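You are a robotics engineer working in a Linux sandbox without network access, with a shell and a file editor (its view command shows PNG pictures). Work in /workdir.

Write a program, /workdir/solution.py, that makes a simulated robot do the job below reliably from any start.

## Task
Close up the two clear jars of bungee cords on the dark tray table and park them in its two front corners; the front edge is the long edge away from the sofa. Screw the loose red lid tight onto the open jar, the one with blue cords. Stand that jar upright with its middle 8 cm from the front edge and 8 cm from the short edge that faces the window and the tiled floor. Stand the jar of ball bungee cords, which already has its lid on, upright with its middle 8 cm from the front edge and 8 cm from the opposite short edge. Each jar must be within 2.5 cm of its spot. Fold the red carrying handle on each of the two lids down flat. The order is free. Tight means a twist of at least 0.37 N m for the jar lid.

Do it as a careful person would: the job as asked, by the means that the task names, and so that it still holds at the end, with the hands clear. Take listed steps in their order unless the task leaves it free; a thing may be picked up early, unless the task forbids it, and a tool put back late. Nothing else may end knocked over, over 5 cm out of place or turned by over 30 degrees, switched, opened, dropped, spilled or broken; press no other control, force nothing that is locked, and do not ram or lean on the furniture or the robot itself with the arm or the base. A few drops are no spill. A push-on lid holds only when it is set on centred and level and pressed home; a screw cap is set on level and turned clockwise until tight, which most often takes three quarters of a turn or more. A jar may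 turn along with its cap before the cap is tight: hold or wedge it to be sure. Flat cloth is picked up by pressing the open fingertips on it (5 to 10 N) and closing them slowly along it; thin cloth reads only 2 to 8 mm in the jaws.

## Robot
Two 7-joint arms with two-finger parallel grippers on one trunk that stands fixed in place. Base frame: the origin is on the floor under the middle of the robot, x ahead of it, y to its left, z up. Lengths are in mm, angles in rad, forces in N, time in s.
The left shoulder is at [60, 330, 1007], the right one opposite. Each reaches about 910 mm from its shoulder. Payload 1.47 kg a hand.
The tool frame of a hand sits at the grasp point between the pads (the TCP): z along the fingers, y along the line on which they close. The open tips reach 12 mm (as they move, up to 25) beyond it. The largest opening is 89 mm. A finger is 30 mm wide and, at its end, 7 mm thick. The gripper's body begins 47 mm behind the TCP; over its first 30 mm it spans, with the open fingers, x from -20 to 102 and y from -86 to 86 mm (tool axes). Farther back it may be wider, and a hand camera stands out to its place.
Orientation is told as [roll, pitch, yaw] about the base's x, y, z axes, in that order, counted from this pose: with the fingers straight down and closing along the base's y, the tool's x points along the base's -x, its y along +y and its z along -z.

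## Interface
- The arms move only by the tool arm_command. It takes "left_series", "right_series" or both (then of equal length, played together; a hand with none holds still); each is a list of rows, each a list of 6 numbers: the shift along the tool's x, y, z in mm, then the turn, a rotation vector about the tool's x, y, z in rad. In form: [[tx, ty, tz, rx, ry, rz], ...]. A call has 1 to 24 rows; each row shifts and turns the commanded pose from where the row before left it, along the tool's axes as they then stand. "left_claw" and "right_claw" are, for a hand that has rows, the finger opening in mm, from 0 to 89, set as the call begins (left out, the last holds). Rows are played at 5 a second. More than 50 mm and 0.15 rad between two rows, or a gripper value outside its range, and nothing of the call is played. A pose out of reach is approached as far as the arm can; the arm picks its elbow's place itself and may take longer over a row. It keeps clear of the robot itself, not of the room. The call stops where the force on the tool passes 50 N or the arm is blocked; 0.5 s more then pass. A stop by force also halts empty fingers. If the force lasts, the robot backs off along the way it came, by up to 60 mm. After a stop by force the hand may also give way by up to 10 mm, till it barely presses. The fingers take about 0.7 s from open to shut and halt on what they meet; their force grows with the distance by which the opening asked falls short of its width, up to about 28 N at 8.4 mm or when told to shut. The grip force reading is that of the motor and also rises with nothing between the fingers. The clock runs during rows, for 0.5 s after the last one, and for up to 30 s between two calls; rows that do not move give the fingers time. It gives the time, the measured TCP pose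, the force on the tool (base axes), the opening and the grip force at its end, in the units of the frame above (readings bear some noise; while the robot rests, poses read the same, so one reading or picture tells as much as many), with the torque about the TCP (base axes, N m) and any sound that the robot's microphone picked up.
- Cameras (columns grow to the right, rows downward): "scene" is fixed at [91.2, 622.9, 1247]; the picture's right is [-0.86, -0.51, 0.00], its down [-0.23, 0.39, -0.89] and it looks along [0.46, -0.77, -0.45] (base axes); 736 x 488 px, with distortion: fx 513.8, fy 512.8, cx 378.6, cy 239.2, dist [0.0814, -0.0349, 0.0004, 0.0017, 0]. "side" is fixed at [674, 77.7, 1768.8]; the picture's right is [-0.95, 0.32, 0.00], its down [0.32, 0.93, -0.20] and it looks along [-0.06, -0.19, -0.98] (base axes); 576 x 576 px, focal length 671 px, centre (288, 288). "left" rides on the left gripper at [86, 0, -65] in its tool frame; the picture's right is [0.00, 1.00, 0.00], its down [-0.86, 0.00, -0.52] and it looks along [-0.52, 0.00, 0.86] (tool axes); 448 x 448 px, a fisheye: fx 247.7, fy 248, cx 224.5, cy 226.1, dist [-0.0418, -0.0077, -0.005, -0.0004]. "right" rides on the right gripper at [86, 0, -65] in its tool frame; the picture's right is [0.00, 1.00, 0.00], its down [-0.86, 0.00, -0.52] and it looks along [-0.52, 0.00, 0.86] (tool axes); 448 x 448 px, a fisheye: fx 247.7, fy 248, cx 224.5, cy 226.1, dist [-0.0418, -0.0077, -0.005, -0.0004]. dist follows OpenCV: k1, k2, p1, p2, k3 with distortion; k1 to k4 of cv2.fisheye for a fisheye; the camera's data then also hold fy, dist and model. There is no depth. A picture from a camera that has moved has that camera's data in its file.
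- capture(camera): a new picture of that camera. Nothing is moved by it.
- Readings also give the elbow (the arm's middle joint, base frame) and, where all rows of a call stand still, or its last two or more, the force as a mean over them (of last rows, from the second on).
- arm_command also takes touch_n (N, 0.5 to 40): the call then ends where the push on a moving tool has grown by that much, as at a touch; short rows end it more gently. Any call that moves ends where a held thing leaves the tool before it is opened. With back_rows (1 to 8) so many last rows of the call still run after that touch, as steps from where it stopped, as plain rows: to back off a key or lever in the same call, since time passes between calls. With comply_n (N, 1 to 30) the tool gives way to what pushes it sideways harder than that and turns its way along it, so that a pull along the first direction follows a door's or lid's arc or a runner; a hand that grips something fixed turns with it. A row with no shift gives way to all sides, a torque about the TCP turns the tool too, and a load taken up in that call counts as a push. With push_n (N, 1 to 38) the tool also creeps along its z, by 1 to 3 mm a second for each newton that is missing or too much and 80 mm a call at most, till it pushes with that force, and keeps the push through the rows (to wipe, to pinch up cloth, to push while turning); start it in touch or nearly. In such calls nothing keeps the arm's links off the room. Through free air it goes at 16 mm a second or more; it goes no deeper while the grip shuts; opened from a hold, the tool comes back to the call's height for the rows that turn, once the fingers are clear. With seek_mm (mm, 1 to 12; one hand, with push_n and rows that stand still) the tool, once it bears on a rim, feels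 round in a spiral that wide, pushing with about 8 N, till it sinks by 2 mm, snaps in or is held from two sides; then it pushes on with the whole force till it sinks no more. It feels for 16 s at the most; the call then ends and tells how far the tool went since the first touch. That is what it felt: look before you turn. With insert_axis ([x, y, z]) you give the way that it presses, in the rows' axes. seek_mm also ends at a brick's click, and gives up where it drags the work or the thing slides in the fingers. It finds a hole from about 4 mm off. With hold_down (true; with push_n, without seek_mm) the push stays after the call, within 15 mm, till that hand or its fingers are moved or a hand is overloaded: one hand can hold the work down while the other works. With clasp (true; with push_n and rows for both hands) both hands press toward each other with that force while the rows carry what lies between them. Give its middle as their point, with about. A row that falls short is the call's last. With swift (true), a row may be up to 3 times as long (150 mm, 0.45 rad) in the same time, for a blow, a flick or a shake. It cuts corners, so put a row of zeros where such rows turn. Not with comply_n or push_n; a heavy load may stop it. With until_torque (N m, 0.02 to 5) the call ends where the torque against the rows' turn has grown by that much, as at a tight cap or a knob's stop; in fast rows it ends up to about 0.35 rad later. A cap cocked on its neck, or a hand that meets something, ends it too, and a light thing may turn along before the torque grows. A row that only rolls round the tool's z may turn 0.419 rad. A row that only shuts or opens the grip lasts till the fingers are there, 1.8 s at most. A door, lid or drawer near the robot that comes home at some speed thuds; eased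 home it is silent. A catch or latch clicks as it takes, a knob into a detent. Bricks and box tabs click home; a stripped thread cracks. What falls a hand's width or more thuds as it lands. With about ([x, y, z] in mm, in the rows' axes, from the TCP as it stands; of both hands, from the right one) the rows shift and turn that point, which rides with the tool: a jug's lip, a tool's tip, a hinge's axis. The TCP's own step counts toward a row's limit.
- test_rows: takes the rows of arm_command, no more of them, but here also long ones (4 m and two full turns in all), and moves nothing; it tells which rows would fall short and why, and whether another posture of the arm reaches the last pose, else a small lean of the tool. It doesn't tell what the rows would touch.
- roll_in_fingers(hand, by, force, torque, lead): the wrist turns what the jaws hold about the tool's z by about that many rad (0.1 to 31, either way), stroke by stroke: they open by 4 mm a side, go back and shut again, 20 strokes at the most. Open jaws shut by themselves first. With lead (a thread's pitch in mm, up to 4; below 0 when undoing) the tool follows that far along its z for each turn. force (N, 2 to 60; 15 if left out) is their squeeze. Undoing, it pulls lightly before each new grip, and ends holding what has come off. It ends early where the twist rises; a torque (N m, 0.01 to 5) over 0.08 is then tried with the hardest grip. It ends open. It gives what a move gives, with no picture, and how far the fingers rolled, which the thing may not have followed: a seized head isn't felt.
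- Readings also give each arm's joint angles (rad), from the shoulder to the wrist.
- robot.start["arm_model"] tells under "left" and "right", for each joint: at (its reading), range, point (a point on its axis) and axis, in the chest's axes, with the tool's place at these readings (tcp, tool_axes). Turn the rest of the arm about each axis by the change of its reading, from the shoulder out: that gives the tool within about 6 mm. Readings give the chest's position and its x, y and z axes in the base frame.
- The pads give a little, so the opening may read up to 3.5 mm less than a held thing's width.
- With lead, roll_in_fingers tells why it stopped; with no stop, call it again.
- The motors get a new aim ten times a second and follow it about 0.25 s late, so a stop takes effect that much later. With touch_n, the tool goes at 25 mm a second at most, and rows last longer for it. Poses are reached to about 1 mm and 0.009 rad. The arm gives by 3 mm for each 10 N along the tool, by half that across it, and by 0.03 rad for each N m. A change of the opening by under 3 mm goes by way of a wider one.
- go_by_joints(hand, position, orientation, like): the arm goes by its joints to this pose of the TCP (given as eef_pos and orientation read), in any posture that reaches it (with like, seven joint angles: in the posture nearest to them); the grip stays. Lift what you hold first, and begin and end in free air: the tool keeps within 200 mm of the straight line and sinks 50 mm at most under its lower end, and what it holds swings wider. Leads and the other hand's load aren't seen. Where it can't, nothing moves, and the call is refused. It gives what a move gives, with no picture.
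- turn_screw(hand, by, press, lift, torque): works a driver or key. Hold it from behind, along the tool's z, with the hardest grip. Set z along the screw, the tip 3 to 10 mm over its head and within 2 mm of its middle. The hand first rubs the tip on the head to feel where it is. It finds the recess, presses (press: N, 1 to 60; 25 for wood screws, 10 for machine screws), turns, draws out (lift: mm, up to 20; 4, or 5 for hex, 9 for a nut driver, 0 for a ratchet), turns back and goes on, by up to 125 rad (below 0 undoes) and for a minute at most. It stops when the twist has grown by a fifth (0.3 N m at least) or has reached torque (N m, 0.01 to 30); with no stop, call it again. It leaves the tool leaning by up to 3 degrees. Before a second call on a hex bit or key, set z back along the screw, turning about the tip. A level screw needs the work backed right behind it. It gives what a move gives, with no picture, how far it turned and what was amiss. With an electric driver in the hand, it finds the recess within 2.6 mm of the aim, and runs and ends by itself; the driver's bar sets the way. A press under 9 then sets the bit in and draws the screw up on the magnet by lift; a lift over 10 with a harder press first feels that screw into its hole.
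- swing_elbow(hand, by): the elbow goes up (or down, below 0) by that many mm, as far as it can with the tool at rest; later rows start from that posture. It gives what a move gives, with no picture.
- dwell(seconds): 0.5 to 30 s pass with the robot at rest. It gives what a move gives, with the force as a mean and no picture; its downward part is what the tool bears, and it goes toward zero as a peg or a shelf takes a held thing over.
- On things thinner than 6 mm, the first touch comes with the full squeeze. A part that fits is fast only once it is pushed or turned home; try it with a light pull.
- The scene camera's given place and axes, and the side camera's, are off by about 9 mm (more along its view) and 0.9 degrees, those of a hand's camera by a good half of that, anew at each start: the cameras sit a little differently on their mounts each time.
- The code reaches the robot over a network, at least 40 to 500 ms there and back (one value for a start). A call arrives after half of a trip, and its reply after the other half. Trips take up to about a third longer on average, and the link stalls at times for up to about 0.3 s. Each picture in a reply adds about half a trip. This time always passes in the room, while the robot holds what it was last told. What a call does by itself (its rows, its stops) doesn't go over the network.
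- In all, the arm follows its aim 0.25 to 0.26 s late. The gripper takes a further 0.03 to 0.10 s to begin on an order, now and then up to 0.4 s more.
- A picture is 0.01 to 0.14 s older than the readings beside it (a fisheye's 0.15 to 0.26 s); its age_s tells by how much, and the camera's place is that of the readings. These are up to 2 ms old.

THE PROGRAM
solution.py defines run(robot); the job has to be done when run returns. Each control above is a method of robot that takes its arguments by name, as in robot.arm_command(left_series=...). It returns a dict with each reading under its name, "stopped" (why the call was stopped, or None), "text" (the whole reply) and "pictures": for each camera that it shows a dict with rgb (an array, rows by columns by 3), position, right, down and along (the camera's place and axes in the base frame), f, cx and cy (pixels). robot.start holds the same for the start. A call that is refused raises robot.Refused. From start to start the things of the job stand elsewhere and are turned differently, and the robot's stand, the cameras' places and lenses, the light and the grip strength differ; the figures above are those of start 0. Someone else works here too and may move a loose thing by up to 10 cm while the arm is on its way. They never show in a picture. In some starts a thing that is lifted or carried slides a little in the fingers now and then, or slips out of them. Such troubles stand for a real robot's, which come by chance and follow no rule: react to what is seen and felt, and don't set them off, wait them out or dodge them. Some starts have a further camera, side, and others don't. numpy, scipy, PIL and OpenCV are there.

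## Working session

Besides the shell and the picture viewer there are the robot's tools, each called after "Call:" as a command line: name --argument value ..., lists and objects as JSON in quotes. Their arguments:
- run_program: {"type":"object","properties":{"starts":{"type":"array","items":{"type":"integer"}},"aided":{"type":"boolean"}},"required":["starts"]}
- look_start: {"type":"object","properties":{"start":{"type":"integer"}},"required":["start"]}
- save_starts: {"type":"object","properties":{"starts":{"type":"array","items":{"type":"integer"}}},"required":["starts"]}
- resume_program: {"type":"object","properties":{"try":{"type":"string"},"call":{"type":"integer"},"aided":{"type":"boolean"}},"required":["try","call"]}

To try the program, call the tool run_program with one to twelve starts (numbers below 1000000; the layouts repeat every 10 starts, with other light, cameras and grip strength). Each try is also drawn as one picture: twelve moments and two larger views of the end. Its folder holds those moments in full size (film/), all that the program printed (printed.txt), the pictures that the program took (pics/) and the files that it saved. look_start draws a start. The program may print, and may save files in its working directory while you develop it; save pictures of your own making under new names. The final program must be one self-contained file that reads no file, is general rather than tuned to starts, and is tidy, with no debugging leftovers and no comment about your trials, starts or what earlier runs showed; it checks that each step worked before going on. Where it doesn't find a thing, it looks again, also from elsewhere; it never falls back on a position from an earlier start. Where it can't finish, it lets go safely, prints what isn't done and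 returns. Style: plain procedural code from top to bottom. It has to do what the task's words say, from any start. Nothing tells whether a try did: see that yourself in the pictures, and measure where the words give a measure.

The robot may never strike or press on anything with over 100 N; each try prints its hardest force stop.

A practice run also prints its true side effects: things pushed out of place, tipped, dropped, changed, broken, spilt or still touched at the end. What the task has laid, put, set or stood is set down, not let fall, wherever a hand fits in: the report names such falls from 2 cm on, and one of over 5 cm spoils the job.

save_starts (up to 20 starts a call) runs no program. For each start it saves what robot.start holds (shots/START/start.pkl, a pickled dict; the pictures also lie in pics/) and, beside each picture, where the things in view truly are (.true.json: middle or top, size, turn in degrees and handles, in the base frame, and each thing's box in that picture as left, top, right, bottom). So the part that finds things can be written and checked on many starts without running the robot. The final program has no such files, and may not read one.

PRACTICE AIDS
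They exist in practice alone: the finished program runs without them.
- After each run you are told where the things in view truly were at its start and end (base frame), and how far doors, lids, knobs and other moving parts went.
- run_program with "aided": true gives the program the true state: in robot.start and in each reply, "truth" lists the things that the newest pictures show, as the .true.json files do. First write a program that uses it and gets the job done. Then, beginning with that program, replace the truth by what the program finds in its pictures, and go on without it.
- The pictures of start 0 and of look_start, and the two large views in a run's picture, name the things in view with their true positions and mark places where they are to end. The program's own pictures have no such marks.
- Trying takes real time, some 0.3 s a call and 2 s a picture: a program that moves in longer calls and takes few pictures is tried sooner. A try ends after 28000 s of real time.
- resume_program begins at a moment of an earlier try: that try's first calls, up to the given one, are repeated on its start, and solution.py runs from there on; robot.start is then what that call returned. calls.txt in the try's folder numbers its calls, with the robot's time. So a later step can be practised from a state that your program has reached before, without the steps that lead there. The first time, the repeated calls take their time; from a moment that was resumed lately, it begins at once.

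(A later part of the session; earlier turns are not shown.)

```bash
cd /workdir/dev; cat p4_job.py
```

```text
# ---------------------------------------------------------------- looking

SEARCH_AREA = np.array([650.0, 0.0, 700.0, 0.0])    # where the cameras look till the table is found
CORNER = np.array([-122.0, 215.0])                  # from the table's middle, the jar just inside the tray's rim


def take_picture(job, hand):
    """A picture from the resting hand, and the balls that cover the robot in it."""
    order(job, "dwell", seconds=0.5)
    picture = job.robot.capture(camera=hand)["pictures"][hand]
    return picture, np.vstack([present_balls(job, hand)[7:], present_balls(job, OTHER[hand])])


def develop(job, hand, shot):
    view = make_view(shot[0], job.mount[hand])
    view.free = free_pixels(view, shot[1])
    return view


def develop_all(job, shots):
    return [develop(job, hand, shot) for hand in HANDS for shot in shots[hand]]


def look(job, hand):
    return develop(job, hand, take_picture(job, hand))


def camera_pose(job, hand, place, azimuth, tilt):
    axes = aim(azimuth, tilt)
    return place - axes @ job.camera[hand], axes


def tour(job):
    """Pictures of the table from four sides by each hand, unlike enough to calibrate its camera."""
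    shots = {hand: [] for hand in HANDS}
    pulls = np.array([0, 40, 80, 130])
    for hand in HANDS:
        side = LEFTWARD[hand]
        park(job, OTHER[hand])
        for back, left, swing, tilt in ((-170, 130, 0, 1.0), (-110, -120, 1.2, 0.8),
                                        (-30, 220, -1.2, 0.9), (50, 50, 0, 0.15)):
            place = on_table(job.table, np.array([back, side * left])) + 465 * UP
            away = bearing(job, hand, place)
            poses = [camera_pose(job, hand, place - pull * heading(away), away + side * swing, tilt) for pull in pulls]
            try:
                hop_to_best(job, hand, poses, pulls / 20)
            except Setback:
                continue
            shots[hand].append(take_picture(job, hand))
        park(job, hand)
        if len(shots[hand]) < 2:
            raise Setback(f"the {hand} camera does not get round the table")
    return shots


def go_above(job, hand, at):
    """Brings the camera as nearly over a point as the arm reaches, looking straight down."""
    away = bearing(job, hand, at)
    place = raised(at, job.table[2] + CRUISE + 105)
    options = [(pull, swing) for pull in (0, 15, 30, 50, 80, 120, 170) for swing in (0, -0.4, 0.4, -0.8, 0.8)]
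    ways = [[camera_pose(job, hand, place - pull * heading(away), away + swing, 0.54)] for pull, swing in options]
    travel(job, hand, ways, [pull / 12 + abs(swing) / 2 for pull, swing in options])


def measure(job, view, thing):
    """Where a view from above shows the thing, at or near its last place; None if it does not.

    A further lid where none is known to be is a setback.
    """
    lids = find_lids(view, job.table)
    others = [other for other in job.things if other is not thing and other.at is not None]
    if thing is job.blue and not thing.closed:
        at, circle_seen, cords_seen = find_mouth(view, job.table, thing.at)
        found = [at] if circle_seen > 0.42 and cords_seen > 0.7 else []
    else:
        found = [raised(foot, job.table[2]) for foot, _ in lids
                 if on_jar(job.table, foot) == (thing is not job.lid) and apart(foot, thing.at) < 140
                 and all(apart(foot, other.at) > 40 for other in others)]
    if not found:
        return None
    at = min(found, key=lambda place: apart(place, thing.at))
    known = np.array([at] + [other.at for other in others])
    if any(quality > 0.75 and apart(known, foot).min() > 22 for foot, quality in lids):
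        raise Setback("something on the table has been moved")
    return at


def sight(job, hand, thing):
    """Looks at the thing from right above and notes its place."""
    for _ in range(3):
        go_above(job, hand, thing.at)
        at = measure(job, look(job, hand), thing)
        if at is None:
            raise Setback(f"{thing.name} is not where it was last seen")
        shift, thing.at = apart(at, thing.at), at
        if shift < 20:
            return
    raise Setback(f"{thing.name} is not seen at the same place twice")


def nearer_hand(job, at):
    return min(HANDS, key=lambda hand: apart(at, shoulder(job, hand)))


def sight_alone(job, thing):
    """Looks at the thing with the nearer hand, and leaves both hands parked."""
    hand = nearer_hand(job, thing.at)
    park(job, OTHER[hand])
    sight(job, hand, thing)
    park(job, hand)


def set_up(job):
    """Calibrates the hand cameras and finds the table; returns the views."""
    views = develop_all(job, job.first_shots)
    for _ in range(3):
        rough = find_table(views)
        job.table = SEARCH_AREA if rough is None else rough
        shots = tour(job)
        job.mount = {hand: fit_mount([shot[0] for shot in job.first_shots[hand] + shots[hand]]) for hand in HANDS}
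        views = develop_all(job, shots)
        if rough is None:
            continue
        for _ in range(2):
            rough = rough + [0, 0, gather_lids(views, rough, LID_LEVELS[:2])[1], 0]
        table = find_table(views, rough)
        if table is not None:
            job.table = table
            return views
    raise Setback("the table is not found")


def find_things(job, views):
    """Finds the jars and the loose lid anew."""
    blue, ball = job.blue, job.ball
    lids = gather_lids(views, job.table)[0]
    loose = [raised(lid, job.table[2]) for lid in lids if not on_jar(job.table, lid)]
    closed = [raised(lid, job.table[2]) for lid in lids if on_jar(job.table, lid)][:2]
    job.lid.at = None
    if len(closed) == 2 and blue.at is not None:
        ball.at, blue.at = sorted(closed, key=lambda at: apart(at, ball.at) ** 2 - apart(at, blue.at) ** 2)
        blue.closed = True
        return
    if not closed or blue.tight:
        raise Setback("a closed jar is not found")
    ball.at, job.lid.at = closed[0], loose[0] if loose else None
    blue.closed, job.lid.turned = False, None
    last_place = blue.at
    for place in locate_open_jar(views, job.table, lids):
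        blue.at = place
        try:
            return sight_alone(job, blue)
        except Setback:
            continue
    blue.at = last_place
    raise Setback("the open jar is not found")


def free_spots(job, thing, room):
    """Places well inside the table top that have this much room from all but this thing."""
    spots = on_table(job.table, grid(np.arange(-140, 141, 35), np.arange(-210, 211, 35)))
    spots = spots[inside_table(job.table, spots) > 60]
    for other in job.things:
        if other is not thing and other.at is not None:
            spots = spots[apart(spots, other.at) > room]
    return spots


def feel_table(job):
    """The height of the table top by a light touch of the shut fingertips; as seen if there is no room."""
    for hand in HANDS:
        spots = free_spots(job, None, 100)
        spots = spots[np.argsort(apart(spots, shoulder(job, hand)))[:12]]
        options = [(spot, swing) for spot in spots for swing in (0, -1, 1)]
        ways = [[(spot + (SHUT_TIPS + height) * UP, aim(bearing(job, hand, spot) + swing, 0)) for height in (30, -25)]
                for spot, swing in options]
        try:
            above, below = travel(job, hand, ways, [abs(swing) / 4 for _, swing in options])
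        except Setback:
            park(job, hand)
            continue
        set_fingers(job, hand, SHUT)
        touched = glide(job, hand, [below], step=2.4, touch_n=2.0)
        height = tool(job, hand)[0][2] - SHUT_TIPS
        move(job, hand, [above])
        park(job, hand)
        set_fingers(job, hand, OPEN)
        if not touched or abs(height - job.table[2]) > 20:
            raise Setback("the table top is not felt where it is seen")
        return height
    return job.table[2]


def find_corners(job, views):
    """Takes the table's measure at its felt height and marks the two jars' spots."""
    table = find_table(views, np.r_[job.table[:2], feel_table(job), job.table[3]])
    if table is None:
        raise Setback("the table's outline is not found")
    job.table = table
    tiles = tiled_side(views, table)
    job.blue.goal, job.ball.goal = (on_table(table, CORNER * [1, side]) for side in (tiles, -tiles))


def survey(job):
    if job.blue.goal is None:
        views = set_up(job)
        find_things(job, views)
        find_corners(job, views)
    else:
        find_things(job, develop_all(job, tour(job)))


# ---------------------------------------------------------------- holding and carrying

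GRIP_HEIGHT, GRIP_TILT = 140.0, 1.28
STAND_OFF, LIFT = 105.0, 12.0
SWINGS = (0.3, 0.5, 0.7, 0.9, 1.1, -0.3, -0.55, -0.8)


def side_pose(job, at, azimuth, back=0.0, lift=0.0):
    """The pose of a hand that grips a jar from the side, its camera hanging below."""
    return raised(at, job.table[2] + GRIP_HEIGHT + lift) - (3 + back) * heading(azimuth), aim(azimuth, GRIP_TILT, 0)


def side_azimuths(job, hand, at):
    """Directions to grip from, with their costs: best with the wrist a little outboard."""
    return [(bearing(job, hand, at) - LEFTWARD[hand] * swing, abs(swing - 0.6)) for swing in SWINGS]


def plan_grip(job, hand, jar):
    azimuths, costs = zip(*side_azimuths(job, hand, jar.at))
    ways = [[side_pose(job, jar.at, azimuth, back, lift) for back, lift in ((STAND_OFF, 260), (STAND_OFF, 0), (0, 0))]
            for azimuth in azimuths]
    plan = best_way(job, hand, ways, costs, afresh=True, target=jar)
    plan.azimuth = azimuths[plan.index]
    return plan


def watch(job, watcher, jar, within):
    """Makes sure from above that the jar stands where the other hand is heading, and notes its place."""
    at = measure(job, look(job, watcher), jar)
    if at is None or apart(at, jar.at) > within:
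        raise Setback(f"{jar.name} has moved")
    jar.at = at


def grip_jar(job, jar, wanted):
    """Grips the jar from the side, with the wanted hand if it can; returns the hand."""
    sight_alone(job, jar)
    plans = {hand: plan_grip(job, hand, jar) for hand in HANDS}
    hand = min(HANDS, key=lambda hand: plans[hand].cost + (0 if hand == wanted else 6))
    plan, watcher = plans[hand], OTHER[hand]
    if not np.isfinite(plan.cost):
        raise Setback(f"no hand gets at {jar.name}")
    set_fingers(job, hand, OPEN)
    hop(job, hand, plan.way[0], plan.posture)
    move(job, hand, plan.way[1:2], step=20.0, touch_n=3.0)
    go_above(job, watcher, jar.at)
    watch(job, watcher, jar, 25)
    move(job, hand, [side_pose(job, jar.at, plan.azimuth, 80)], within=4)
    for back in (60, 25, 0):
        move(job, hand, [side_pose(job, jar.at, plan.azimuth, back)], within=2, step=10.0)
        watch(job, watcher, jar, 7)
    close_on(job, hand, jar)
    park(job, watcher)
    return hand


def close_on(job, hand, thing):
    job.held[hand] = thing
    width = set_fingers(job, hand, SHUT)
    if not thing.width - 6 < width < thing.width + 2.5:
        raise Setback(f"the fingers read {width:.0f} mm on {thing.name}")


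def open_hand(job, hand):
    job.held[hand] = None
    set_fingers(job, hand, OPEN)


def holds(job, hand):
    return job.held[hand] is not None and reading(job, hand, "grip_width") > job.held[hand].width - 8


def check_held(job, hand):
    if not holds(job, hand):
        raise Setback(f"{job.held[hand].name} slipped out of the {hand} hand")


def set_down(job, hand, depth):
    """Lowers what the hand holds until it stands."""
    touched = glide(job, hand, [shifted(tool(job, hand), -depth * UP)], step=1.5, touch_n=2.0)
    check_held(job, hand)
    if not touched:
        raise Setback(f"{job.held[hand].name} does not meet the table")


def carry_jar(job, hand, spots, costs):
    """Carries the held jar just over the table to the best spot that it can get to.

    Where the jar slides down onto the table or touches something, it is left there: False.
    """
    jar = job.held[hand]
    place, axes = tool(job, hand)
    centres = raised(np.tile(jar.at, (4, 1)), job.table[2] + np.linspace(25, jar.height - 30, 4))
    options = [(spot, azimuth, cost + more) for spot, cost in zip(spots, costs)
               for azimuth, more in side_azimuths(job, hand, spot)]
    ways = [[(place + LIFT * UP, axes)] + [side_pose(job, spot, azimuth, back, LIFT) for back in (0, STAND_OFF)]
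            for spot, azimuth, _ in options]
    plan = best_way(job, hand, ways, [cost for _, _, cost in options], target=jar,
                    load=np.c_[(centres - place) @ axes, [LID_RADIUS] * 4])
    if not np.isfinite(plan.cost):
        raise Setback(f"there is no clear way for {jar.name}")
    arrived = True
    try:
        move(job, hand, plan.way[:1], step=6.0)
        order(job, "dwell", seconds=0.5)
        if reading(job, hand, "wrist_force")[2] > -JAR_WEIGHT / 2:
            raise Setback(f"{jar.name} slid in the fingers as it was lifted")
        move(job, hand, plan.way[1:2], within=2, step=22.0, touch_n=2.5)
        set_down(job, hand, LIFT + 10)
    except Setback as setback:
        print(f"Setback: {setback}.")
        arrived = False
    place, axes = tool(job, hand)
    jar.at = raised(place + 3 * axes[:, 2], job.table[2])
    return arrived


def renew_grip(job, hand):
    """Lets the held jar stand free for a moment, and grips it again at the usual height and depth."""
    jar = job.held[hand]
    open_hand(job, hand)
    sight(job, OTHER[hand], jar)
    place, axes = tool(job, hand)
    azimuth = np.arctan2(axes[1, 2], axes[0, 2])
    in_line = place + (jar.at - place) @ heading(azimuth) * heading(azimuth)
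    move(job, hand, [side_pose(job, in_line, azimuth)], within=2, step=5.0)
    close_on(job, hand, jar)
    sight(job, OTHER[hand], jar)


def hold_for_work(job, jar, worker):
    """Has one hand hold the jar where the other, the worker, reaches it from above; returns the worker."""
    for _ in range(5):
        hand = grip_jar(job, jar, OTHER.get(worker))
        worker = worker or OTHER[hand]
        spots = free_spots(job, jar, 150)
        if not len(spots):
            raise Setback(f"there is no room to work on {jar.name}")
        reach = apart(spots, shoulder(job, worker))
        costs = (np.maximum(0, reach - 630) / 8 + np.maximum(0, 450 - reach) / 20 + apart(spots, jar.at) / 150
                 + apart(spots, on_table(job.table, np.array([-60, 0]))) / 100)
        best = np.argsort(costs)[:24]
        arrived = carry_jar(job, hand, spots[best], costs[best])
        if arrived and hand != worker and apart(jar.at, shoulder(job, worker)) < 675:
            renew_grip(job, hand)
            return worker
        let_go(job, hand)
    raise Setback(f"{jar.name} does not get within reach of both hands")


def let_go(job, hand):
    """Stands down what the hand still holds, opens it and takes it clear."""
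    place, axes = tool(job, hand)
    sideways = axes[2, 2] > -0.5
    if holds(job, hand):
        if job.held[hand] is job.lid and not job.blue.closed:
            put_lid_down(job, hand)
        elif sideways and place[2] > job.table[2] + GRIP_HEIGHT + 3:
            glide(job, hand, [(place - (LIFT + 15) * UP, axes)], step=1.5, touch_n=2.0)
    if job.held[hand] is not None:
        open_hand(job, hand)
    place, axes = tool(job, hand)
    if sideways and place[2] < job.table[2] + CRUISE:
        nearest = min([apart(jar.at, place) for jar in job.jars if jar.at is not None], default=np.inf)
        if nearest < STAND_OFF - 15:
            move(job, hand, [(place - (STAND_OFF - nearest) * raised(axes[:, 2], 0) + 4 * UP, axes)], step=15.0)
    rise(job, hand, ALOFT)
    open_hand(job, hand)


# ---------------------------------------------------------------- the lid

SEATING_TURNS = (0, 0.26, 0.13, -0.13, 0.06, 0.32, 0.19, -0.07)
LEAST_TURN = 2.0                        # a lid that gets hard sooner is cocked
LEAST_TWIST, FIRM_TWIST = 0.45, 0.57    # N m


def lid_ways(job, hand, at):
    """Ways down onto a lid on the table, and their costs: the fingers lean only where they must."""
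    options = [(tilt, swing) for tilt in (0, 0.2, 0.4, 0.6) for swing in np.arange(-1.6, 1.61, 0.4)
               if abs(swing * tilt) < 0.3]
    ways = [[(raised(at, job.table[2] + HINGE_HEIGHT + height), aim(bearing(job, hand, at) + swing, tilt))
             for height in (65, 0)] for tilt, swing in options]
    return ways, [abs(swing) / 2 + (4 + 4 * tilt if tilt else 0) for tilt, swing in options]


def grip_lid(job, hand):
    """Closes the fingers on the loose lid from above."""
    lid = job.lid
    set_fingers(job, hand, OPEN)
    for _ in range(3):
        sight(job, hand, lid)
        hover, grip = travel(job, hand, *lid_ways(job, hand, lid.at), target=lid)
        move(job, hand, [hover], within=3, step=30.0)
        at = measure(job, look(job, hand), lid)
        if at is not None and apart(at, lid.at) < 12:
            grip, lid.at = shifted(grip, at - lid.at), at
            move(job, hand, [shifted(grip, 45 * UP)], within=2)
            move(job, hand, [grip], within=2, step=5.0, touch_n=4.0)
            return close_on(job, hand, lid)
        lid.at = lid.at if at is None else at
    raise Setback("the lid is not found at rest")


def put_lid_down(job, hand):
    """Sets the held lid on a free spot that the hand reaches with upright fingers."""
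    if tool(job, hand)[0][2] > job.table[2] + 60:
        rise(job, hand, CRUISE)
    place, axes = tool(job, hand)
    spots = free_spots(job, job.lid, 110)
    costs = np.maximum(0, apart(spots, shoulder(job, hand)) - 640) / 8 + apart(spots, place) / 100
    low = job.table[2] + HINGE_HEIGHT + 18
    options = [(spots[n], max(place[2], z), turn(swing * UP) @ axes, costs[n] + abs(swing) + detour)
               for n in np.argsort(costs)[:30] for swing in (0, -1, 1)
               for z, detour in ((low, 0), (job.table[2] + CRUISE + 20, 3))]
    ways = [[(raised(place, z), axes), (raised(spot, z), turned), (raised(spot, low), turned)]
            for spot, z, turned, _ in options]
    plan = best_way(job, hand, ways, [option[-1] for option in options], target=job.lid,
                    load=np.array([[0, 0, -10, LID_RADIUS]]))
    if not np.isfinite(plan.cost):
        raise Setback("there is no free spot for the lid")
    move(job, hand, plan.way, step=20.0)
    job.lid.at = raised(plan.way[-1][0], job.table[2])
    set_down(job, hand, 32)
    open_hand(job, hand)


def lid_edge(job, hand):
    """How far the held lid's skirt reaches beyond the TCP on the camera's side."""
    view = look(job, hand)
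    place, axes = tool(job, hand)
    depths = np.arange(8, 40, 0.25)
    patch = np.array([[LID_RADIUS * heading(around) + depth * UP for depth in depths]
                      for around in np.linspace(-0.5, 0.5, 11)])
    red = sample(view, redness(view), place + patch @ axes.T)
    skirt = np.cumprod(red > max(14, 0.3 * np.median(red[:, :12])), 1)
    return depths[0] + 0.25 * np.median(skirt.sum(1))


def press_lid_on(job, hand):
    """Takes the held lid to the held jar and presses it onto the neck; False if it slides or does not sink.

    The lid is a close fit: where it does not drop on, it is tried again a little turned.
    """
    edge = lid_edge(job, hand)
    on_rim = raised(job.blue.at, tool(job, hand)[0][2] + JAR_HEIGHT)
    swings = np.arange(-1.2, 1.21, 0.4)
    ways = [[(on_rim + height * UP, aim(bearing(job, hand, on_rim) + swing, 0)) for height in (40, 0)]
            for swing in swings]
    axes = travel(job, hand, ways, np.abs(swings), target=job.blue)[1][1]
    job.lid.at = None
    for twist in SEATING_TURNS:
        slide = lid_edge(job, hand) - edge
        check_held(job, hand)
        if abs(slide) > 3:
            print("Setback: the lid has slid in the fingers.")
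            return False
        move(job, hand, [(on_rim + 6 * UP, axes @ turn(-twist * UP))], within=1.5, step=15.0, touch_n=4.0)
        play(job, hand, [STILL] * 4, push_n=8.0, seek_mm=7.0)
        check_held(job, hand)
        pose = tool(job, hand)
        if 9 < on_rim[2] - pose[0][2] < 22:
            job.blue.closed, job.lid.turned = True, 0.0
            return True
        move(job, hand, [(raised(pose[0], on_rim[2] + 9), pose[1])], within=3, step=6.0)
    return False


def seat_lid(job, hand):
    """Fetches the loose lid, bringing it within upright reach first, and seats it on the held jar."""
    for _ in range(5):
        grip_lid(job, hand)
        if tool(job, hand)[1][2, 2] < -0.995 and press_lid_on(job, hand):
            return
        put_lid_down(job, hand)
        sight(job, hand, job.blue)
    raise Setback("the lid does not get onto the neck")


def take_lid_off(job, hand):
    """Takes off a lid that lies loose or cocked on the held jar, and sets it on the table."""
    place = raised(job.blue.at, job.table[2] + JAR_HEIGHT + HINGE_HEIGHT - 9)
    axes = aim(bearing(job, hand, place) - 1.1, 0)
    set_fingers(job, hand, OPEN)
    way = travel(job, hand, [[(place + height * UP, axes) for height in (50, 0)]], [0], target=job.blue)
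    move(job, hand, way[:1], within=2)
    move(job, hand, way[1:], within=2, step=5.0, touch_n=4.0)
    close_on(job, hand, job.lid)
    play(job, hand, [[0, 0, 0, 0, 0, -0.13]] * 17)
    move(job, hand, [shifted(tool(job, hand), 35 * UP)], step=5.0, touch_n=8.0)
    job.blue.closed = False
    put_lid_down(job, hand)
    sight(job, hand, job.blue)


def tighten_lid(job, hand):
    """Turns the seated lid clockwise in strokes, and at last in small steps up to a firm twist."""
    place = raised(job.blue.at, job.table[2] + LID_SEAT + HINGE_HEIGHT + 2)
    away = bearing(job, hand, place)
    wound = aim(away + 1.3, 0)
    for _ in range(8):
        open_hand(job, hand)
        if apart(tool(job, hand)[0], place) > 15:
            way = travel(job, hand, [[(place + 45 * UP, aim(away, 0))]], [0], target=job.blue)
            move(job, hand, way, within=2)
        move(job, hand, [(place, aim(away, 0)), (place, wound)], within=2, step=15.0)
        close_on(job, hand, job.lid)
        got_hard = play(job, hand, [[0, 0, 0, 0, 0, 0.13]] * 20, push_n=6.0, until_torque=0.25)
        job.lid.turned += Rotation.from_matrix(wound.T @ tool(job, hand)[1]).magnitude()
        check_held(job, OTHER[hand])
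        if got_hard and job.lid.turned < LEAST_TURN:
            job.lid.turned = None
            raise Setback("the lid is cocked on the neck")
        if got_hard:
            twists = [0.0]
            while len(twists) < 16 and twists[-1] < FIRM_TWIST:
                play(job, hand, [[0, 0, 0, 0, 0, 0.04]] + [STILL] * 3)
                twists.append(reading(job, hand, "wrist_torque")[2])
            if twists[-1] >= FIRM_TWIST or sorted(twists)[-3] > LEAST_TWIST:
                job.blue.tight = True
                return open_hand(job, hand)
    raise Setback("the lid does not get tight")


# ---------------------------------------------------------------- the handles

def hinge_of(job, jar):
    return raised(jar.at, job.table[2] + LID_SEAT + HINGE_HEIGHT)


def see_handle(job, hand, jar, toward):
    """Looks at the handle from close by, from behind it if it is known which way it leans."""
    hinge = hinge_of(job, jar)
    away = bearing(job, hand, hinge)
    if toward is not None:
        away += np.clip((toward - away) % (2 * np.pi) - np.pi, -1.3, 1.3)
    poses = [(hinge + 3 * UP, aim(away + swing, 0)) for swing in (-0.9, 0, 0.9)]
    set_fingers(job, hand, OPEN)
    if apart(tool(job, hand)[0], hinge) > 4:
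        move(job, hand, travel(job, hand, [[shifted(poses[0], 45 * UP)]], [0], target=jar), within=2)
    views = []
    for pose in poses:
        move(job, hand, [pose], step=15.0, within=3)
        views.append(look(job, hand))
    move(job, hand, [shifted(poses[-1], 68 * UP)])
    return find_handle(views, hinge)


def push_handle(job, hand, jar, toward):
    """Pushes the handle over with the shut fingertips and presses it down; False if it blocks."""
    hinge = hinge_of(job, jar)
    away = bearing(job, hand, hinge)
    axes = aim(away + (toward - away) % np.pi - np.pi / 2, 0)

    def over(along, height):
        return hinge + along * heading(toward) + (SHUT_TIPS + height) * UP, axes

    set_fingers(job, hand, SHUT)
    move(job, hand, [over(0, 46), over(-28, 46)], within=3)
    move(job, hand, [over(-28, 14)], step=8.0, within=2)
    blocked = glide(job, hand, [over(20, 14)], step=2.0, touch_n=2.0)
    if blocked and (tool(job, hand)[0] - hinge) @ heading(toward) < 5:
        move(job, hand, [over(-26, 14), over(-26, 46)], step=10.0)
        return False
    move(job, hand, [over(20, 22), over(28, 22)], step=6.0, within=3)
    play(job, hand, [STILL] * 18, push_n=4.0)
    move(job, hand, [over(28, 46)], step=15.0)
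    return True


def fold_handle(job, hand, jar):
    """Folds the handle of the held jar flat; it folds one way only."""
    toward = None
    for _ in range(5):
        toward, angle = see_handle(job, hand, jar, toward)
        if angle == 0:
            jar.flat = True
            return
        if not push_handle(job, hand, jar, toward):
            toward += np.pi
            push_handle(job, hand, jar, toward)
        check_held(job, OTHER[hand])
    raise Setback(f"the handle of {jar.name} does not lie flat")


# ---------------------------------------------------------------- the job

ATTEMPTS = 8


def parked(jar):
    return jar.at is not None and jar.goal is not None and apart(jar.at, jar.goal) < 8


def park_jar(job, jar, hand):
    """Carries the jar to its corner, in stages if the way is not clear, and checks its place."""
    for _ in range(6):
        hand = hand or grip_jar(job, jar, None)
        spots = free_spots(job, jar, 110)
        spots = np.vstack([jar.goal, spots[np.argsort(apart(spots, jar.goal))[:40:2]]])
        carry_jar(job, hand, spots, np.where(apart(spots, jar.goal) < 1, 0, 8 + apart(spots, jar.goal) / 40))
        let_go(job, hand)
        park(job, hand)
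        sight_alone(job, jar)
        if parked(jar):
            return
        hand = None
    raise Setback(f"{jar.name} does not get to its corner")


def finish_jar(job, jar):
    """Closes the jar if it is open, folds its handle and parks it."""
    holder = None
    if not (jar.tight and jar.flat):
        if not jar.closed and job.lid.at is None:
            raise Setback("the loose lid is not found")
        worker = hold_for_work(job, jar, None if jar.closed else nearer_hand(job, job.lid.at))
        if not jar.tight:
            if jar.closed and job.lid.turned is None:
                take_lid_off(job, worker)
            if not jar.closed:
                seat_lid(job, worker)
            tighten_lid(job, worker)
        fold_handle(job, worker, jar)
        sight(job, worker, jar)
        park(job, worker)
        holder = OTHER[worker]
    if holder or not parked(jar):
        park_jar(job, jar, holder)


def not_done(job):
    steps = [] if job.blue.tight else ["the loose lid is not screwed tight"]
    for jar in job.jars:
        steps += [] if jar.flat else [f"the handle of {jar.name} is not folded"]
        steps += [] if parked(jar) else [f"{jar.name} is not in its corner"]
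    return steps


def clear_hands(job):
    """Lets go with both hands, the upper one first, and takes them out of the way; each gets two tries."""
    for hand in 2 * sorted(HANDS, key=lambda hand: (job.held[hand] is not job.lid, -tool(job, hand)[0][2])):
        try:
            let_go(job, hand)
            park(job, hand)
        except FAILURES as failure:
            print(f"While clearing the {hand} hand: {failure}.")


def new_thing(name, width, height, **state):
    return SimpleNamespace(name=name, width=width, height=height, at=None, **state)


def new_job(robot):
    """All that the program knows: the last readings, the cameras, the table and the things."""
    blue, ball = (
        new_thing(name, 2 * JAR_RADIUS, LID_SEAT + HANDLE_TOP, closed=closed, tight=closed, flat=False, goal=None)
        for name, closed in (("the jar of blue cords", False), ("the jar of ball cords", True)))
    lid = new_thing("the loose lid", 2 * LID_RADIUS, HANDLE_TOP, turned=None)
    job = SimpleNamespace(
        robot=robot, now=robot.start, model=robot.start["arm_model"], table=SEARCH_AREA,
        blue=blue, ball=ball, lid=lid, jars=[blue, ball], things=[blue, ball, lid],
        held={}, mount={}, camera={}, first_shots={})
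    grippers = np.vstack([present_balls(job, hand)[7:] for hand in HANDS])
    for hand in HANDS:
        picture = robot.start["pictures"][hand]
        place, axes = tool(job, hand)
        job.held[hand] = None
        job.mount[hand] = np.zeros(6)
        job.camera[hand] = (picture["position"] - place) @ axes
        job.first_shots[hand] = [(picture, grippers)]
    return job


def run(robot):
    job = new_job(robot)
    for attempt in range(ATTEMPTS):
        try:
            survey(job)
            for jar in job.jars:
                finish_jar(job, jar)
            for jar in job.jars:
                sight_alone(job, jar)
            if not not_done(job):
                break
        except FAILURES as failure:
            print(f"Setback: {failure}.")
            clear_hands(job)
            if attempt >= 2:
                job.jars.reverse()
    print("Not done: " + "; ".join(not_done(job)) + "." if not_done(job) else "Done.")
```

```bash
cd /workdir/dev; cat p1_core.py p3_motion.py; cat h.py; cat inj.py plan.py
```

```text
"""Cap the open jar of bungee cords, fold both lid handles flat and park both jars.

One hand grips a jar from the side while the other looks from above, screws the
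lid on and folds the handle. Lengths are in mm, angles in rad, forces in N.
"""
import warnings
from types import SimpleNamespace

import cv2
import numpy as np
from scipy.optimize import least_squares
from scipy.spatial.transform import Rotation

# The table and the things on it.
TABLE_HALF_DEPTH, TABLE_HALF_LENGTH, TABLE_CHAMFER = 205.0, 296.0, 92.0
JAR_RADIUS, JAR_HEIGHT, JAR_WEIGHT = 35.5, 215.0, 3.3
SHOULDER_RADIUS, SHOULDER_HEIGHT = 34.6, 192.0
LID_RADIUS, LID_SKIRT, LID_HEIGHT = 38.0, 19.0, 22.0
LID_SEAT = 197.0                            # foot of a tight lid over the foot of its jar
LID_LEVELS = (0.0, LID_SEAT, JAR_HEIGHT)    # a lid on the table, screwed on, or lying on a jar's rim
HINGE_HEIGHT, HANDLE_RADIUS, HANDLE_TOP = 21.0, 31.0, 55.0

UP = np.array([0.0, 0.0, 1.0])


def heading(angle):
    return np.array([np.cos(angle), np.sin(angle), 0.0])


def circle(count):
    return np.array([heading(a) for a in np.arange(count) * 2 * np.pi / count])


def raised(xy, z):
    xy = np.asarray(xy, float)[..., :2]
    return np.concatenate([xy, np.zeros(xy.shape[:-1] + (1,)) + np.asarray(z, float)[..., None]], -1)


def apart(a, b):
    return np.linalg.norm(np.asarray(a)[..., :2] - np.asarray(b)[..., :2], axis=-1)


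def turn(vector):
    return cv2.Rodrigues(np.asarray(vector, float))[0]


def grid(xs, ys):
    return np.stack(np.meshgrid(xs, ys, indexing="ij"), -1).reshape(-1, 2)


def on_table(table, local):
    """Base-frame points for (toward the back, toward the left) on the table top."""
    return raised(local, 0) @ turn(UP * table[3]).T + table[:3]


def inside_table(table, points):
    """How far each point lies inside the outline of the table top."""
    x, y, _ = np.moveaxis(np.abs((raised(points, 0) - table[:3]) @ turn(UP * table[3])), -1, 0)
    x, y = TABLE_HALF_DEPTH - x, TABLE_HALF_LENGTH - y
    return np.minimum(np.minimum(x, y), (x + y - TABLE_CHAMFER) / np.sqrt(2))


def on_jar(table, lid):
    return lid[2] > table[2] + JAR_HEIGHT / 2




# ---------------------------------------------------------------- the arms

HANDS = ("left", "right")
OTHER = {"left": "right", "right": "left"}
LEFTWARD = {"left": 1, "right": -1}
FINGERS_DOWN = np.diag([-1.0, 1.0, -1.0])
STILL = [0.0] * 6
OPEN, SHUT = 89.0, 0.0
SHUT_TIPS = 24.5                        # how far the shut fingertips reach beyond the TCP
CRUISE = 295.0                          # TCP over the table when it crosses over the things
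ALOFT = 312.0                           # whole gripper over the table for a move by the joints

# Balls (x, y, z, radius) that cover a gripper with open fingers, in its tool frame.
HAND_BALLS = np.array([[x, side * y, z, radius] for side in (1, -1) for x, y, z, radius in (
    (0, 48, -1, 17), (0, 54, -28, 22), (0, 62, -64, 26), (0, 25, -70, 28),
    (42, 12, -70, 26), (80, 10, -68, 25), (0, 10, -115, 42), (0, 0, -170, 48))], float)


class Setback(Exception):
    """A step did not work: the robot lets go, looks again and takes it up anew."""


FAILURES = (Setback, ValueError, IndexError, cv2.error)


def order(job, control, **arguments):
    """Calls a control, keeps its readings and tells why it stopped early, if it did."""
    try:
        job.now = getattr(job.robot, control)(**arguments)
    except job.robot.Refused as refusal:
        raise Setback(f"{control} was refused: {refusal}")
    return job.now["stopped"]


def reading(job, hand, name):
    return np.array(job.now[f"{hand}_{name}"], float)


def tool(job, hand):
    turned = Rotation.from_euler("xyz", reading(job, hand, "orientation")).as_matrix()
    return reading(job, hand, "eef_pos"), turned @ FINGERS_DOWN


def aim(azimuth, tilt, roll=np.pi):
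    """Tool axes with the fingers leaning from straight down toward an azimuth.

    With a roll of pi the camera is on the far, upper side; with 0 it is below.
    """
    return turn(UP * azimuth) @ turn([0, -tilt, 0]) @ FINGERS_DOWN @ turn(UP * roll)


def shoulder(job, hand):
    return np.array(job.now["chest position"]) + job.model[hand]["point"][0]


def bearing(job, hand, point):
    x, y, _ = raised(point, 0) - shoulder(job, hand)
    return np.arctan2(y, x)


def chain(job, hand, angles):
    """TCP, tool axes, joint points and joint axes for each row of joint angles."""
    model = job.model[hand]
    axes = np.tile(np.array(job.now["chest axes"], float).T, (len(angles), 1, 1))
    origin = np.array(job.now["chest position"], float)
    points, spins = [], []
    for point, axis, change in zip(np.array(model["point"]), np.array(model["axis"]), (angles - model["at"]).T):
        points.append(axes @ point + origin)
        spins.append(axes @ axis)
        axes = axes @ Rotation.from_rotvec(np.outer(change, axis)).as_matrix()
        origin = points[-1] - axes @ point
    return (axes @ model["tcp"] + origin, axes @ np.array(model["tool_axes"]).T,
            np.stack(points, 1), np.stack(spins, 1))


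def solve(job, hand, places, axes, angles, rounds):
    """Joint angles near the given ones for each pose, and whether they reach it."""
    low, high = np.array(job.model[hand]["range"]).T
    for _ in range(rounds):
        tcp, tool_axes, points, spins = chain(job, hand, angles)
        twist = Rotation.from_matrix(axes @ tool_axes.transpose(0, 2, 1)).as_rotvec()
        error = np.hstack([(places - tcp) / 300, twist])
        jacobian = np.concatenate([np.cross(spins, tcp[:, None] - points) / 300, spins], 2)
        normal = jacobian.transpose(0, 2, 1) @ jacobian + 2e-3 * np.eye(6)
        step = (jacobian @ np.linalg.solve(normal, error[..., None]))[..., 0]
        step /= np.maximum(1, np.abs(step).max(1, keepdims=True) / 0.4)
        angles = np.clip(angles + step, low + 0.08, high - 0.08)
    return angles, np.abs(error).max(1) < 5e-3


def arm_balls(job, hand, angles, load=np.zeros((0, 4))):
    """Balls that cover the forearm, the gripper and its load, for each row of joint angles."""
    tcp, axes, points, _ = chain(job, hand, angles)
    own = np.vstack([HAND_BALLS, load])
    links = [points[:, 3] + share * (points[:, 4] - points[:, 3]) for share in np.linspace(0, 1, 6)]
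    centres = np.concatenate([np.stack(links + [points[:, 6]], 1),
                              own[:, :3] @ axes.transpose(0, 2, 1) + tcp[:, None]], 1)
    radii = np.r_[[52.0] * 7, own[:, 3]]
    return np.concatenate([centres, np.broadcast_to(radii[:, None], centres.shape[:2] + (1,))], 2)


def present_balls(job, hand):
    return arm_balls(job, hand, reading(job, hand, "joint angles")[None])[0]


def awkwardness(job, hand, angles, target, load):
    """A cost for each posture: joints near their ends, a stretched elbow, things or the other arm near."""
    low, high = np.array(job.model[hand]["range"]).T
    cost = 8 * (np.maximum(0, 0.55 - np.minimum(angles - low, high - angles)) ** 2).sum(1)
    cost += 0.3 * angles[:, 2] ** 2 + 10 * np.maximum(0, 0.65 - angles[:, 3]) ** 2 + 0.1 * angles[:, 4] ** 2
    balls = arm_balls(job, hand, angles, load)
    for thing in job.things:
        if thing is not target and thing is not job.held[hand] and thing.at is not None:
            gap = (np.hypot(np.maximum(0, apart(balls, thing.at) - LID_RADIUS),
                            np.maximum(0, balls[..., 2] - job.table[2] - thing.height)) - balls[..., 3]).min(1)
            cost += np.where(gap < 5, np.inf, (np.maximum(0, 35 - gap) / 15) ** 2)
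    other = present_balls(job, OTHER[hand])
    gap = (np.linalg.norm(balls[:, :, None, :3] - other[:, :3], axis=-1) - balls[..., 3:] - other[:, 3]).min((1, 2))
    return cost + np.where(gap < -10, np.inf, (np.maximum(0, 30 - gap) / 20) ** 2)


def best_way(job, hand, ways, costs, afresh=False, target=None, load=np.zeros((0, 4))):
    """The best of several ways, each a list of poses joined by straight moves.

    They begin from the arm's present posture or, afresh, in any posture. The result has
    the way's index, its cost (infinite if none can be gone) and the posture it begins in.
    """
    if afresh:
        seeds = [(n, [-LEFTWARD[hand] * bearing(job, hand, way[0][0] - 250 * way[0][1][:, 2]) - 0.7 * swing,
                      0.7, swing, 1.6, 0, 0.5, roll])
                 for n, way in enumerate(ways) for swing in (0, -0.7, 0.7) for roll in (0, -2.4, 2.4)]
    else:
        seeds = [(n, reading(job, hand, "joint angles")) for n in range(len(ways))]
    index, angles = (np.array(part) for part in zip(*seeds))
    lead = [] if afresh else [tool(job, hand)]
    places, axes = (np.array([[pose[part] for pose in lead + way] for way in ways])[index] for part in (0, 1))
    first, reached = solve(job, hand, places[:, 0], axes[:, 0], angles, 40 if afresh else 1)
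    angles, cost = first, np.zeros(len(index))
    if afresh:
        cost = np.where(reached, awkwardness(job, hand, first, target, load), np.inf)
    for k in range(1, places.shape[1]):
        shift = places[:, k] - places[:, k - 1]
        twist = Rotation.from_matrix(axes[:, k - 1].transpose(0, 2, 1) @ axes[:, k]).as_rotvec()
        steps = int(max(np.linalg.norm(shift, axis=1).max() / 35, np.linalg.norm(twist, axis=1).max() / 0.25)) + 1
        for share in np.arange(1, steps + 1) / steps:
            live = np.isfinite(cost)
            if live.any():
                angles = angles.copy()
                angles[live], reached = solve(
                    job, hand, (places[:, k - 1] + share * shift)[live],
                    (axes[:, k - 1] @ Rotation.from_rotvec(share * twist).as_matrix())[live], angles[live], 9)
                here = np.where(reached, awkwardness(job, hand, angles[live], target, load), np.inf)
                cost[live] = np.maximum(cost[live], here)
    cost = cost + np.asarray(costs)[index]
    best = cost.argmin()
    return SimpleNamespace(index=index[best], way=ways[index[best]], cost=cost[best], posture=first[best])


def play(job, hand, rows, claw=None, **options):
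    if claw is not None:
        options[f"{hand}_claw"] = claw
    for first in range(0, len(rows), 24):
        stopped = order(job, "arm_command", **{f"{hand}_series": rows[first:first + 24]}, **options)
        if stopped:
            return stopped
    return None


def glide(job, hand, way, step=40.0, **options):
    """Straight moves through the poses; tells why they stopped early, if they did."""
    place, axes = tool(job, hand)
    rows = []
    for next_place, next_axes in way:
        twist = Rotation.from_matrix(axes.T @ next_axes).as_rotvec()
        count = int(max(np.linalg.norm(next_place - place) / step, np.linalg.norm(twist) / 0.13)) + 1
        for n in range(count):
            shift = (axes @ turn(twist * n / count)).T @ (next_place - place)
            rows.append((np.r_[shift, twist] / count).tolist())
        place, axes = next_place, next_axes
    return play(job, hand, rows, **options)


def missed_by(job, hand, pose):
    place, axes = tool(job, hand)
    return max(np.linalg.norm(place - pose[0]), 120 * Rotation.from_matrix(axes.T @ pose[1]).magnitude())


def move(job, hand, way, within=8.0, step=40.0, **options):
    """Goes along a way through free air and makes sure that the hand has arrived."""
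    for attempt in range(4):
        stopped = glide(job, hand, way[-1:] if attempt else way, step, **options)
        miss = missed_by(job, hand, way[-1])
        if stopped or miss > 40:
            raise Setback(f"the {hand} hand was held up on its way ({stopped or 'out of reach'})")
        if miss < within:
            return
    if miss > within + 4:
        raise Setback(f"the {hand} hand does not reach its pose")


def shifted(pose, shift):
    return pose[0] + shift, pose[1]


def lifted(job, pose, height):
    return raised(pose[0], max(pose[0][2], job.table[2] + height)), pose[1]


def set_fingers(job, hand, opening):
    if abs(reading(job, hand, "grip_width") - opening) > 1.5:
        play(job, hand, [STILL] * 5, claw=opening)
    return float(reading(job, hand, "grip_width"))


def rise(job, hand, height):
    """Lifts the hand till all of it is this high over the table, drawing it in where it must."""
    balls = present_balls(job, hand)[7:]
    lacking = job.table[2] + height - (balls[:, 2] - balls[:, 3]).min()
    if lacking > 0:
        pose = tool(job, hand)
        below = [thing for thing in job.things if thing.at is not None and apart(thing.at, pose[0]) < 45]
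        inward = -heading(bearing(job, hand, pose[0]))
        pulls = [(low, high) for low in (0, 30) for high in range(low, 201, 30)]
        ways = [[shifted(pose, low * inward + min(lacking, 65) * UP),
                 shifted(pose, high * inward + (lacking + 8) * UP)] for low, high in pulls]
        plan = best_way(job, hand, ways, [low / 5 + high / 60 for low, high in pulls], target=(below or [None])[0])
        move(job, hand, plan.way, within=25, step=30.0)


def hop(job, hand, pose, posture):
    """Goes by the joints to a pose high over the table; where no way is found, it starts higher."""
    with warnings.catch_warnings():
        warnings.simplefilter("ignore")
        orientation = Rotation.from_matrix(pose[1] @ FINGERS_DOWN).as_euler("xyz")
    for higher in (0, 20, 45, 80):
        rise(job, hand, ALOFT + higher)
        try:
            stopped = order(job, "go_by_joints", hand=hand, position=pose[0].tolist(),
                            orientation=orientation.tolist(), like=posture.tolist())
        except Setback:
            continue
        if stopped or missed_by(job, hand, pose) > 25:
            break
        return
    raise Setback(f"the {hand} arm does not get to its new posture")


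def hop_to_best(job, hand, poses, costs):
    plan = best_way(job, hand, [[pose] for pose in poses], costs, afresh=True)
    if not np.isfinite(plan.cost):
        raise Setback(f"the {hand} arm has no posture for the next pose")
    hop(job, hand, plan.way[0], plan.posture)


def park(job, hand):
    """Takes the hand out to its own side, high and clear of the table."""
    place = raised(shoulder(job, hand) + [390, 120 * LEFTWARD[hand], 0], job.table[2] + 420)
    pose = place, aim(0.3 * LEFTWARD[hand], 0.54)
    if missed_by(job, hand, pose) > 30:
        hop_to_best(job, hand, [pose], [0])


def travel(job, hand, ways, costs, **options):
    """Crosses over the things to the first pose of the best of the ways; returns that way."""
    rise(job, hand, CRUISE - 25)
    for _ in range(2):
        plan = best_way(job, hand, [[lifted(job, way[0], CRUISE)] + way for way in ways], costs, **options)
        if np.isfinite(plan.cost):
            move(job, hand, plan.way[:2], step=30.0 if job.held[hand] else 45.0)
            return plan.way[1:]
        if job.held[hand]:
            break
        park(job, hand)
    raise Setback(f"the {hand} hand finds no clear way")


# ================= dev harness
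import pickle, functools, time, os
np.set_printoptions(precision=1, suppress=True, linewidth=200)
H = SimpleNamespace(T={}, log=open("log.txt", "w"), depth=0, views=[], n=0, calls=0, job=None)
def L(*a):
    print("  " * H.depth + " ".join(str(x) for x in a), file=H.log); H.log.flush()
def tr():
    T = H.T; out = []
    for n, k, key in (("blue", "blue-cord bungee jar", "centre"), ("ball", "ball bungee jar", "centre"), ("bh", "blue-cord bungee jar handle", "pivot")):
        if k in T: out.append("%s%s" % (n, np.array(T[k][key], float)))
    return " ".join(out)
class Spy:
    def __init__(s, r): s.r = r; s.start = r.start; s.Refused = r.Refused; s.note(r.start)
    def note(s, rep):
        for t in rep.get("truth") or []: H.T[t["name"]] = t
    def __getattr__(s, name):
        def f(**kw):
            H.calls += 1
            try: rep = getattr(s.r, name)(**kw)
            except s.r.Refused as e:
                L("#%d" % H.calls, name, "REFUSED", e); raise
            s.note(rep)
            if name == "capture":
                H.n += 1
                L("#%d" % H.calls, "cap", H.n, kw["camera"], tr())
                H.views.append(dict(n=H.n, hand=kw["camera"], pic=rep["pictures"][kw["camera"]], truth=dict(H.T), now={k: v for k, v in H.job.now.items() if k not in ("pictures", "arm_model")}, mount=H.job.mount[kw["camera"]], stack=list(H.stack), table=H.job.table))
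            elif name != "dwell":
                h = kw.get("hand") or ("left" if "left_series" in kw else "right")
                o = {k: v for k, v in kw.items() if k not in ("left_series", "right_series", "position", "orientation", "like", "hand")}
                snd = [l for l in rep["text"].split("\n") if "sound" in l.lower() or "hear" in l.lower()]
                L("#%d" % H.calls, "t%.0f" % rep["time"], name[:3], h[0], len(kw.get(h + "_series", [])), o or "", rep[h + "_eef_pos"], "F", rep[h + "_wrist_force"], "Tz", rep[h + "_wrist_torque"][2], "w", rep[h + "_grip_width"], "q", np.array(rep[h + "_joint angles"]), rep["stopped"] or "", *snd)
            return rep
        return f
H.stack = []
def traced(fn):
    @functools.wraps(fn)
    def g(*a, **k):
        L(">", fn.__name__, *[getattr(x, "name", x) for x in a[1:] if isinstance(x, (str, float)) or hasattr(x, "name")])
        H.depth += 1; H.stack.append(fn.__name__)
        try:
            r = fn(*a, **k)
            if fn.__name__ in ("measure", "see_handle", "push_handle", "find_mouth", "lid_edge", "carry_jar", "press_lid_on", "feel_table"): L("=", r)
            if fn.__name__ == "survey": L("table", a[0].table, [t.at for t in a[0].things], tr())
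            return r
        except Setback as e:
            L("!!", e); raise
        finally:
            H.depth -= 1; H.stack.pop()
    return g
for _n in "survey sight measure find_mouth grip_jar carry_jar hold_for_work let_go grip_lid put_lid_down seat_lid tighten_lid see_handle push_handle fold_handle park_jar clear_hands lid_edge press_lid_on take_lid_off renew_grip feel_table".split():
    if _n in globals(): globals()[_n] = traced(globals()[_n])
ATTEMPTS = 3
_run, _new = run, new_job
def new_job(robot):
    H.job = _new(robot); return H.job
def run(robot):
    t = time.process_time()
    try: _run(Spy(robot))
    finally:
        pickle.dump(H.views, open("views.pkl", "wb"))
        print("calls", H.calls, "pics", H.n, "t %.0f" % H.job.now["time"], "cpu %.0f" % (time.process_time() - t))

# ================= dev fault injection (by layout)
INJ = SimpleNamespace(kind=None, done=False)
def once(kind):
    if INJ.kind == kind and not INJ.done:
        INJ.done = True; L("### inject", kind); print("inject", kind); return True
def fumble(job, hand):
    play(job, hand, [STILL] * 5, claw=89.0); play(job, hand, [STILL] * 5, claw=0.0)
_survey = survey
def survey(job):
    _survey(job)
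    if INJ.kind is None:
        key = min(PLAN, key=lambda k: apart(np.array(k), job.blue.at)); INJ.kind = PLAN[key]
    if once("moved ball"): job.ball.at = job.ball.at + [-50, -70, 0]
    if once("moved blue"): job.blue.at = job.blue.at + [60, 30, 0]
    if once("moved lid"): job.lid.at = job.lid.at + [70, 50, 0]
_rise = rise
def rise(job, hand, height):
    _rise(job, hand, height)
    if "press_lid_on" in H.stack and once("drop high"): fumble(job, hand)
_edge = lid_edge
def lid_edge(job, hand):
    if tool(job, hand)[0][2] > job.table[2] + 200 and once("drop 40"): fumble(job, hand)
    return _edge(job, hand)
_play = play
def play(job, hand, rows, claw=None, **o):
    if "seek_mm" in o and once("drop 6"):
        fumble(job, hand); return
    if "until_torque" in o and once("cocked"):
        _play(job, hand, rows[:10], claw, **o); return "injected"
    if o.get("touch_n") == 2.5 and len(rows) > 4 and once("drop jar"):
        _play(job, hand, rows[:2], claw, **o); _play(job, hand, [STILL] * 3, claw=76.0); _play(job, hand, [STILL] * 3, claw=0.0)
        return "injected"
    return _play(job, hand, rows, claw, **o)
LAY = {0: (768, -20), 1: (655, 80), 2: (657, 176), 3: (707, 36), 4: (657, -44), 5: (796, -20), 6: (841, 80), 7: (724, 30), 8: (719, -20), 9: (657, -69)}
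PLAN = {LAY[k]: v for k, v in {0:"moved ball",1:"drop high",2:"drop 40",3:"drop 6",4:"none",5:"none",6:"moved lid",7:"cocked",8:"drop jar",9:"moved blue"}.items()}
```

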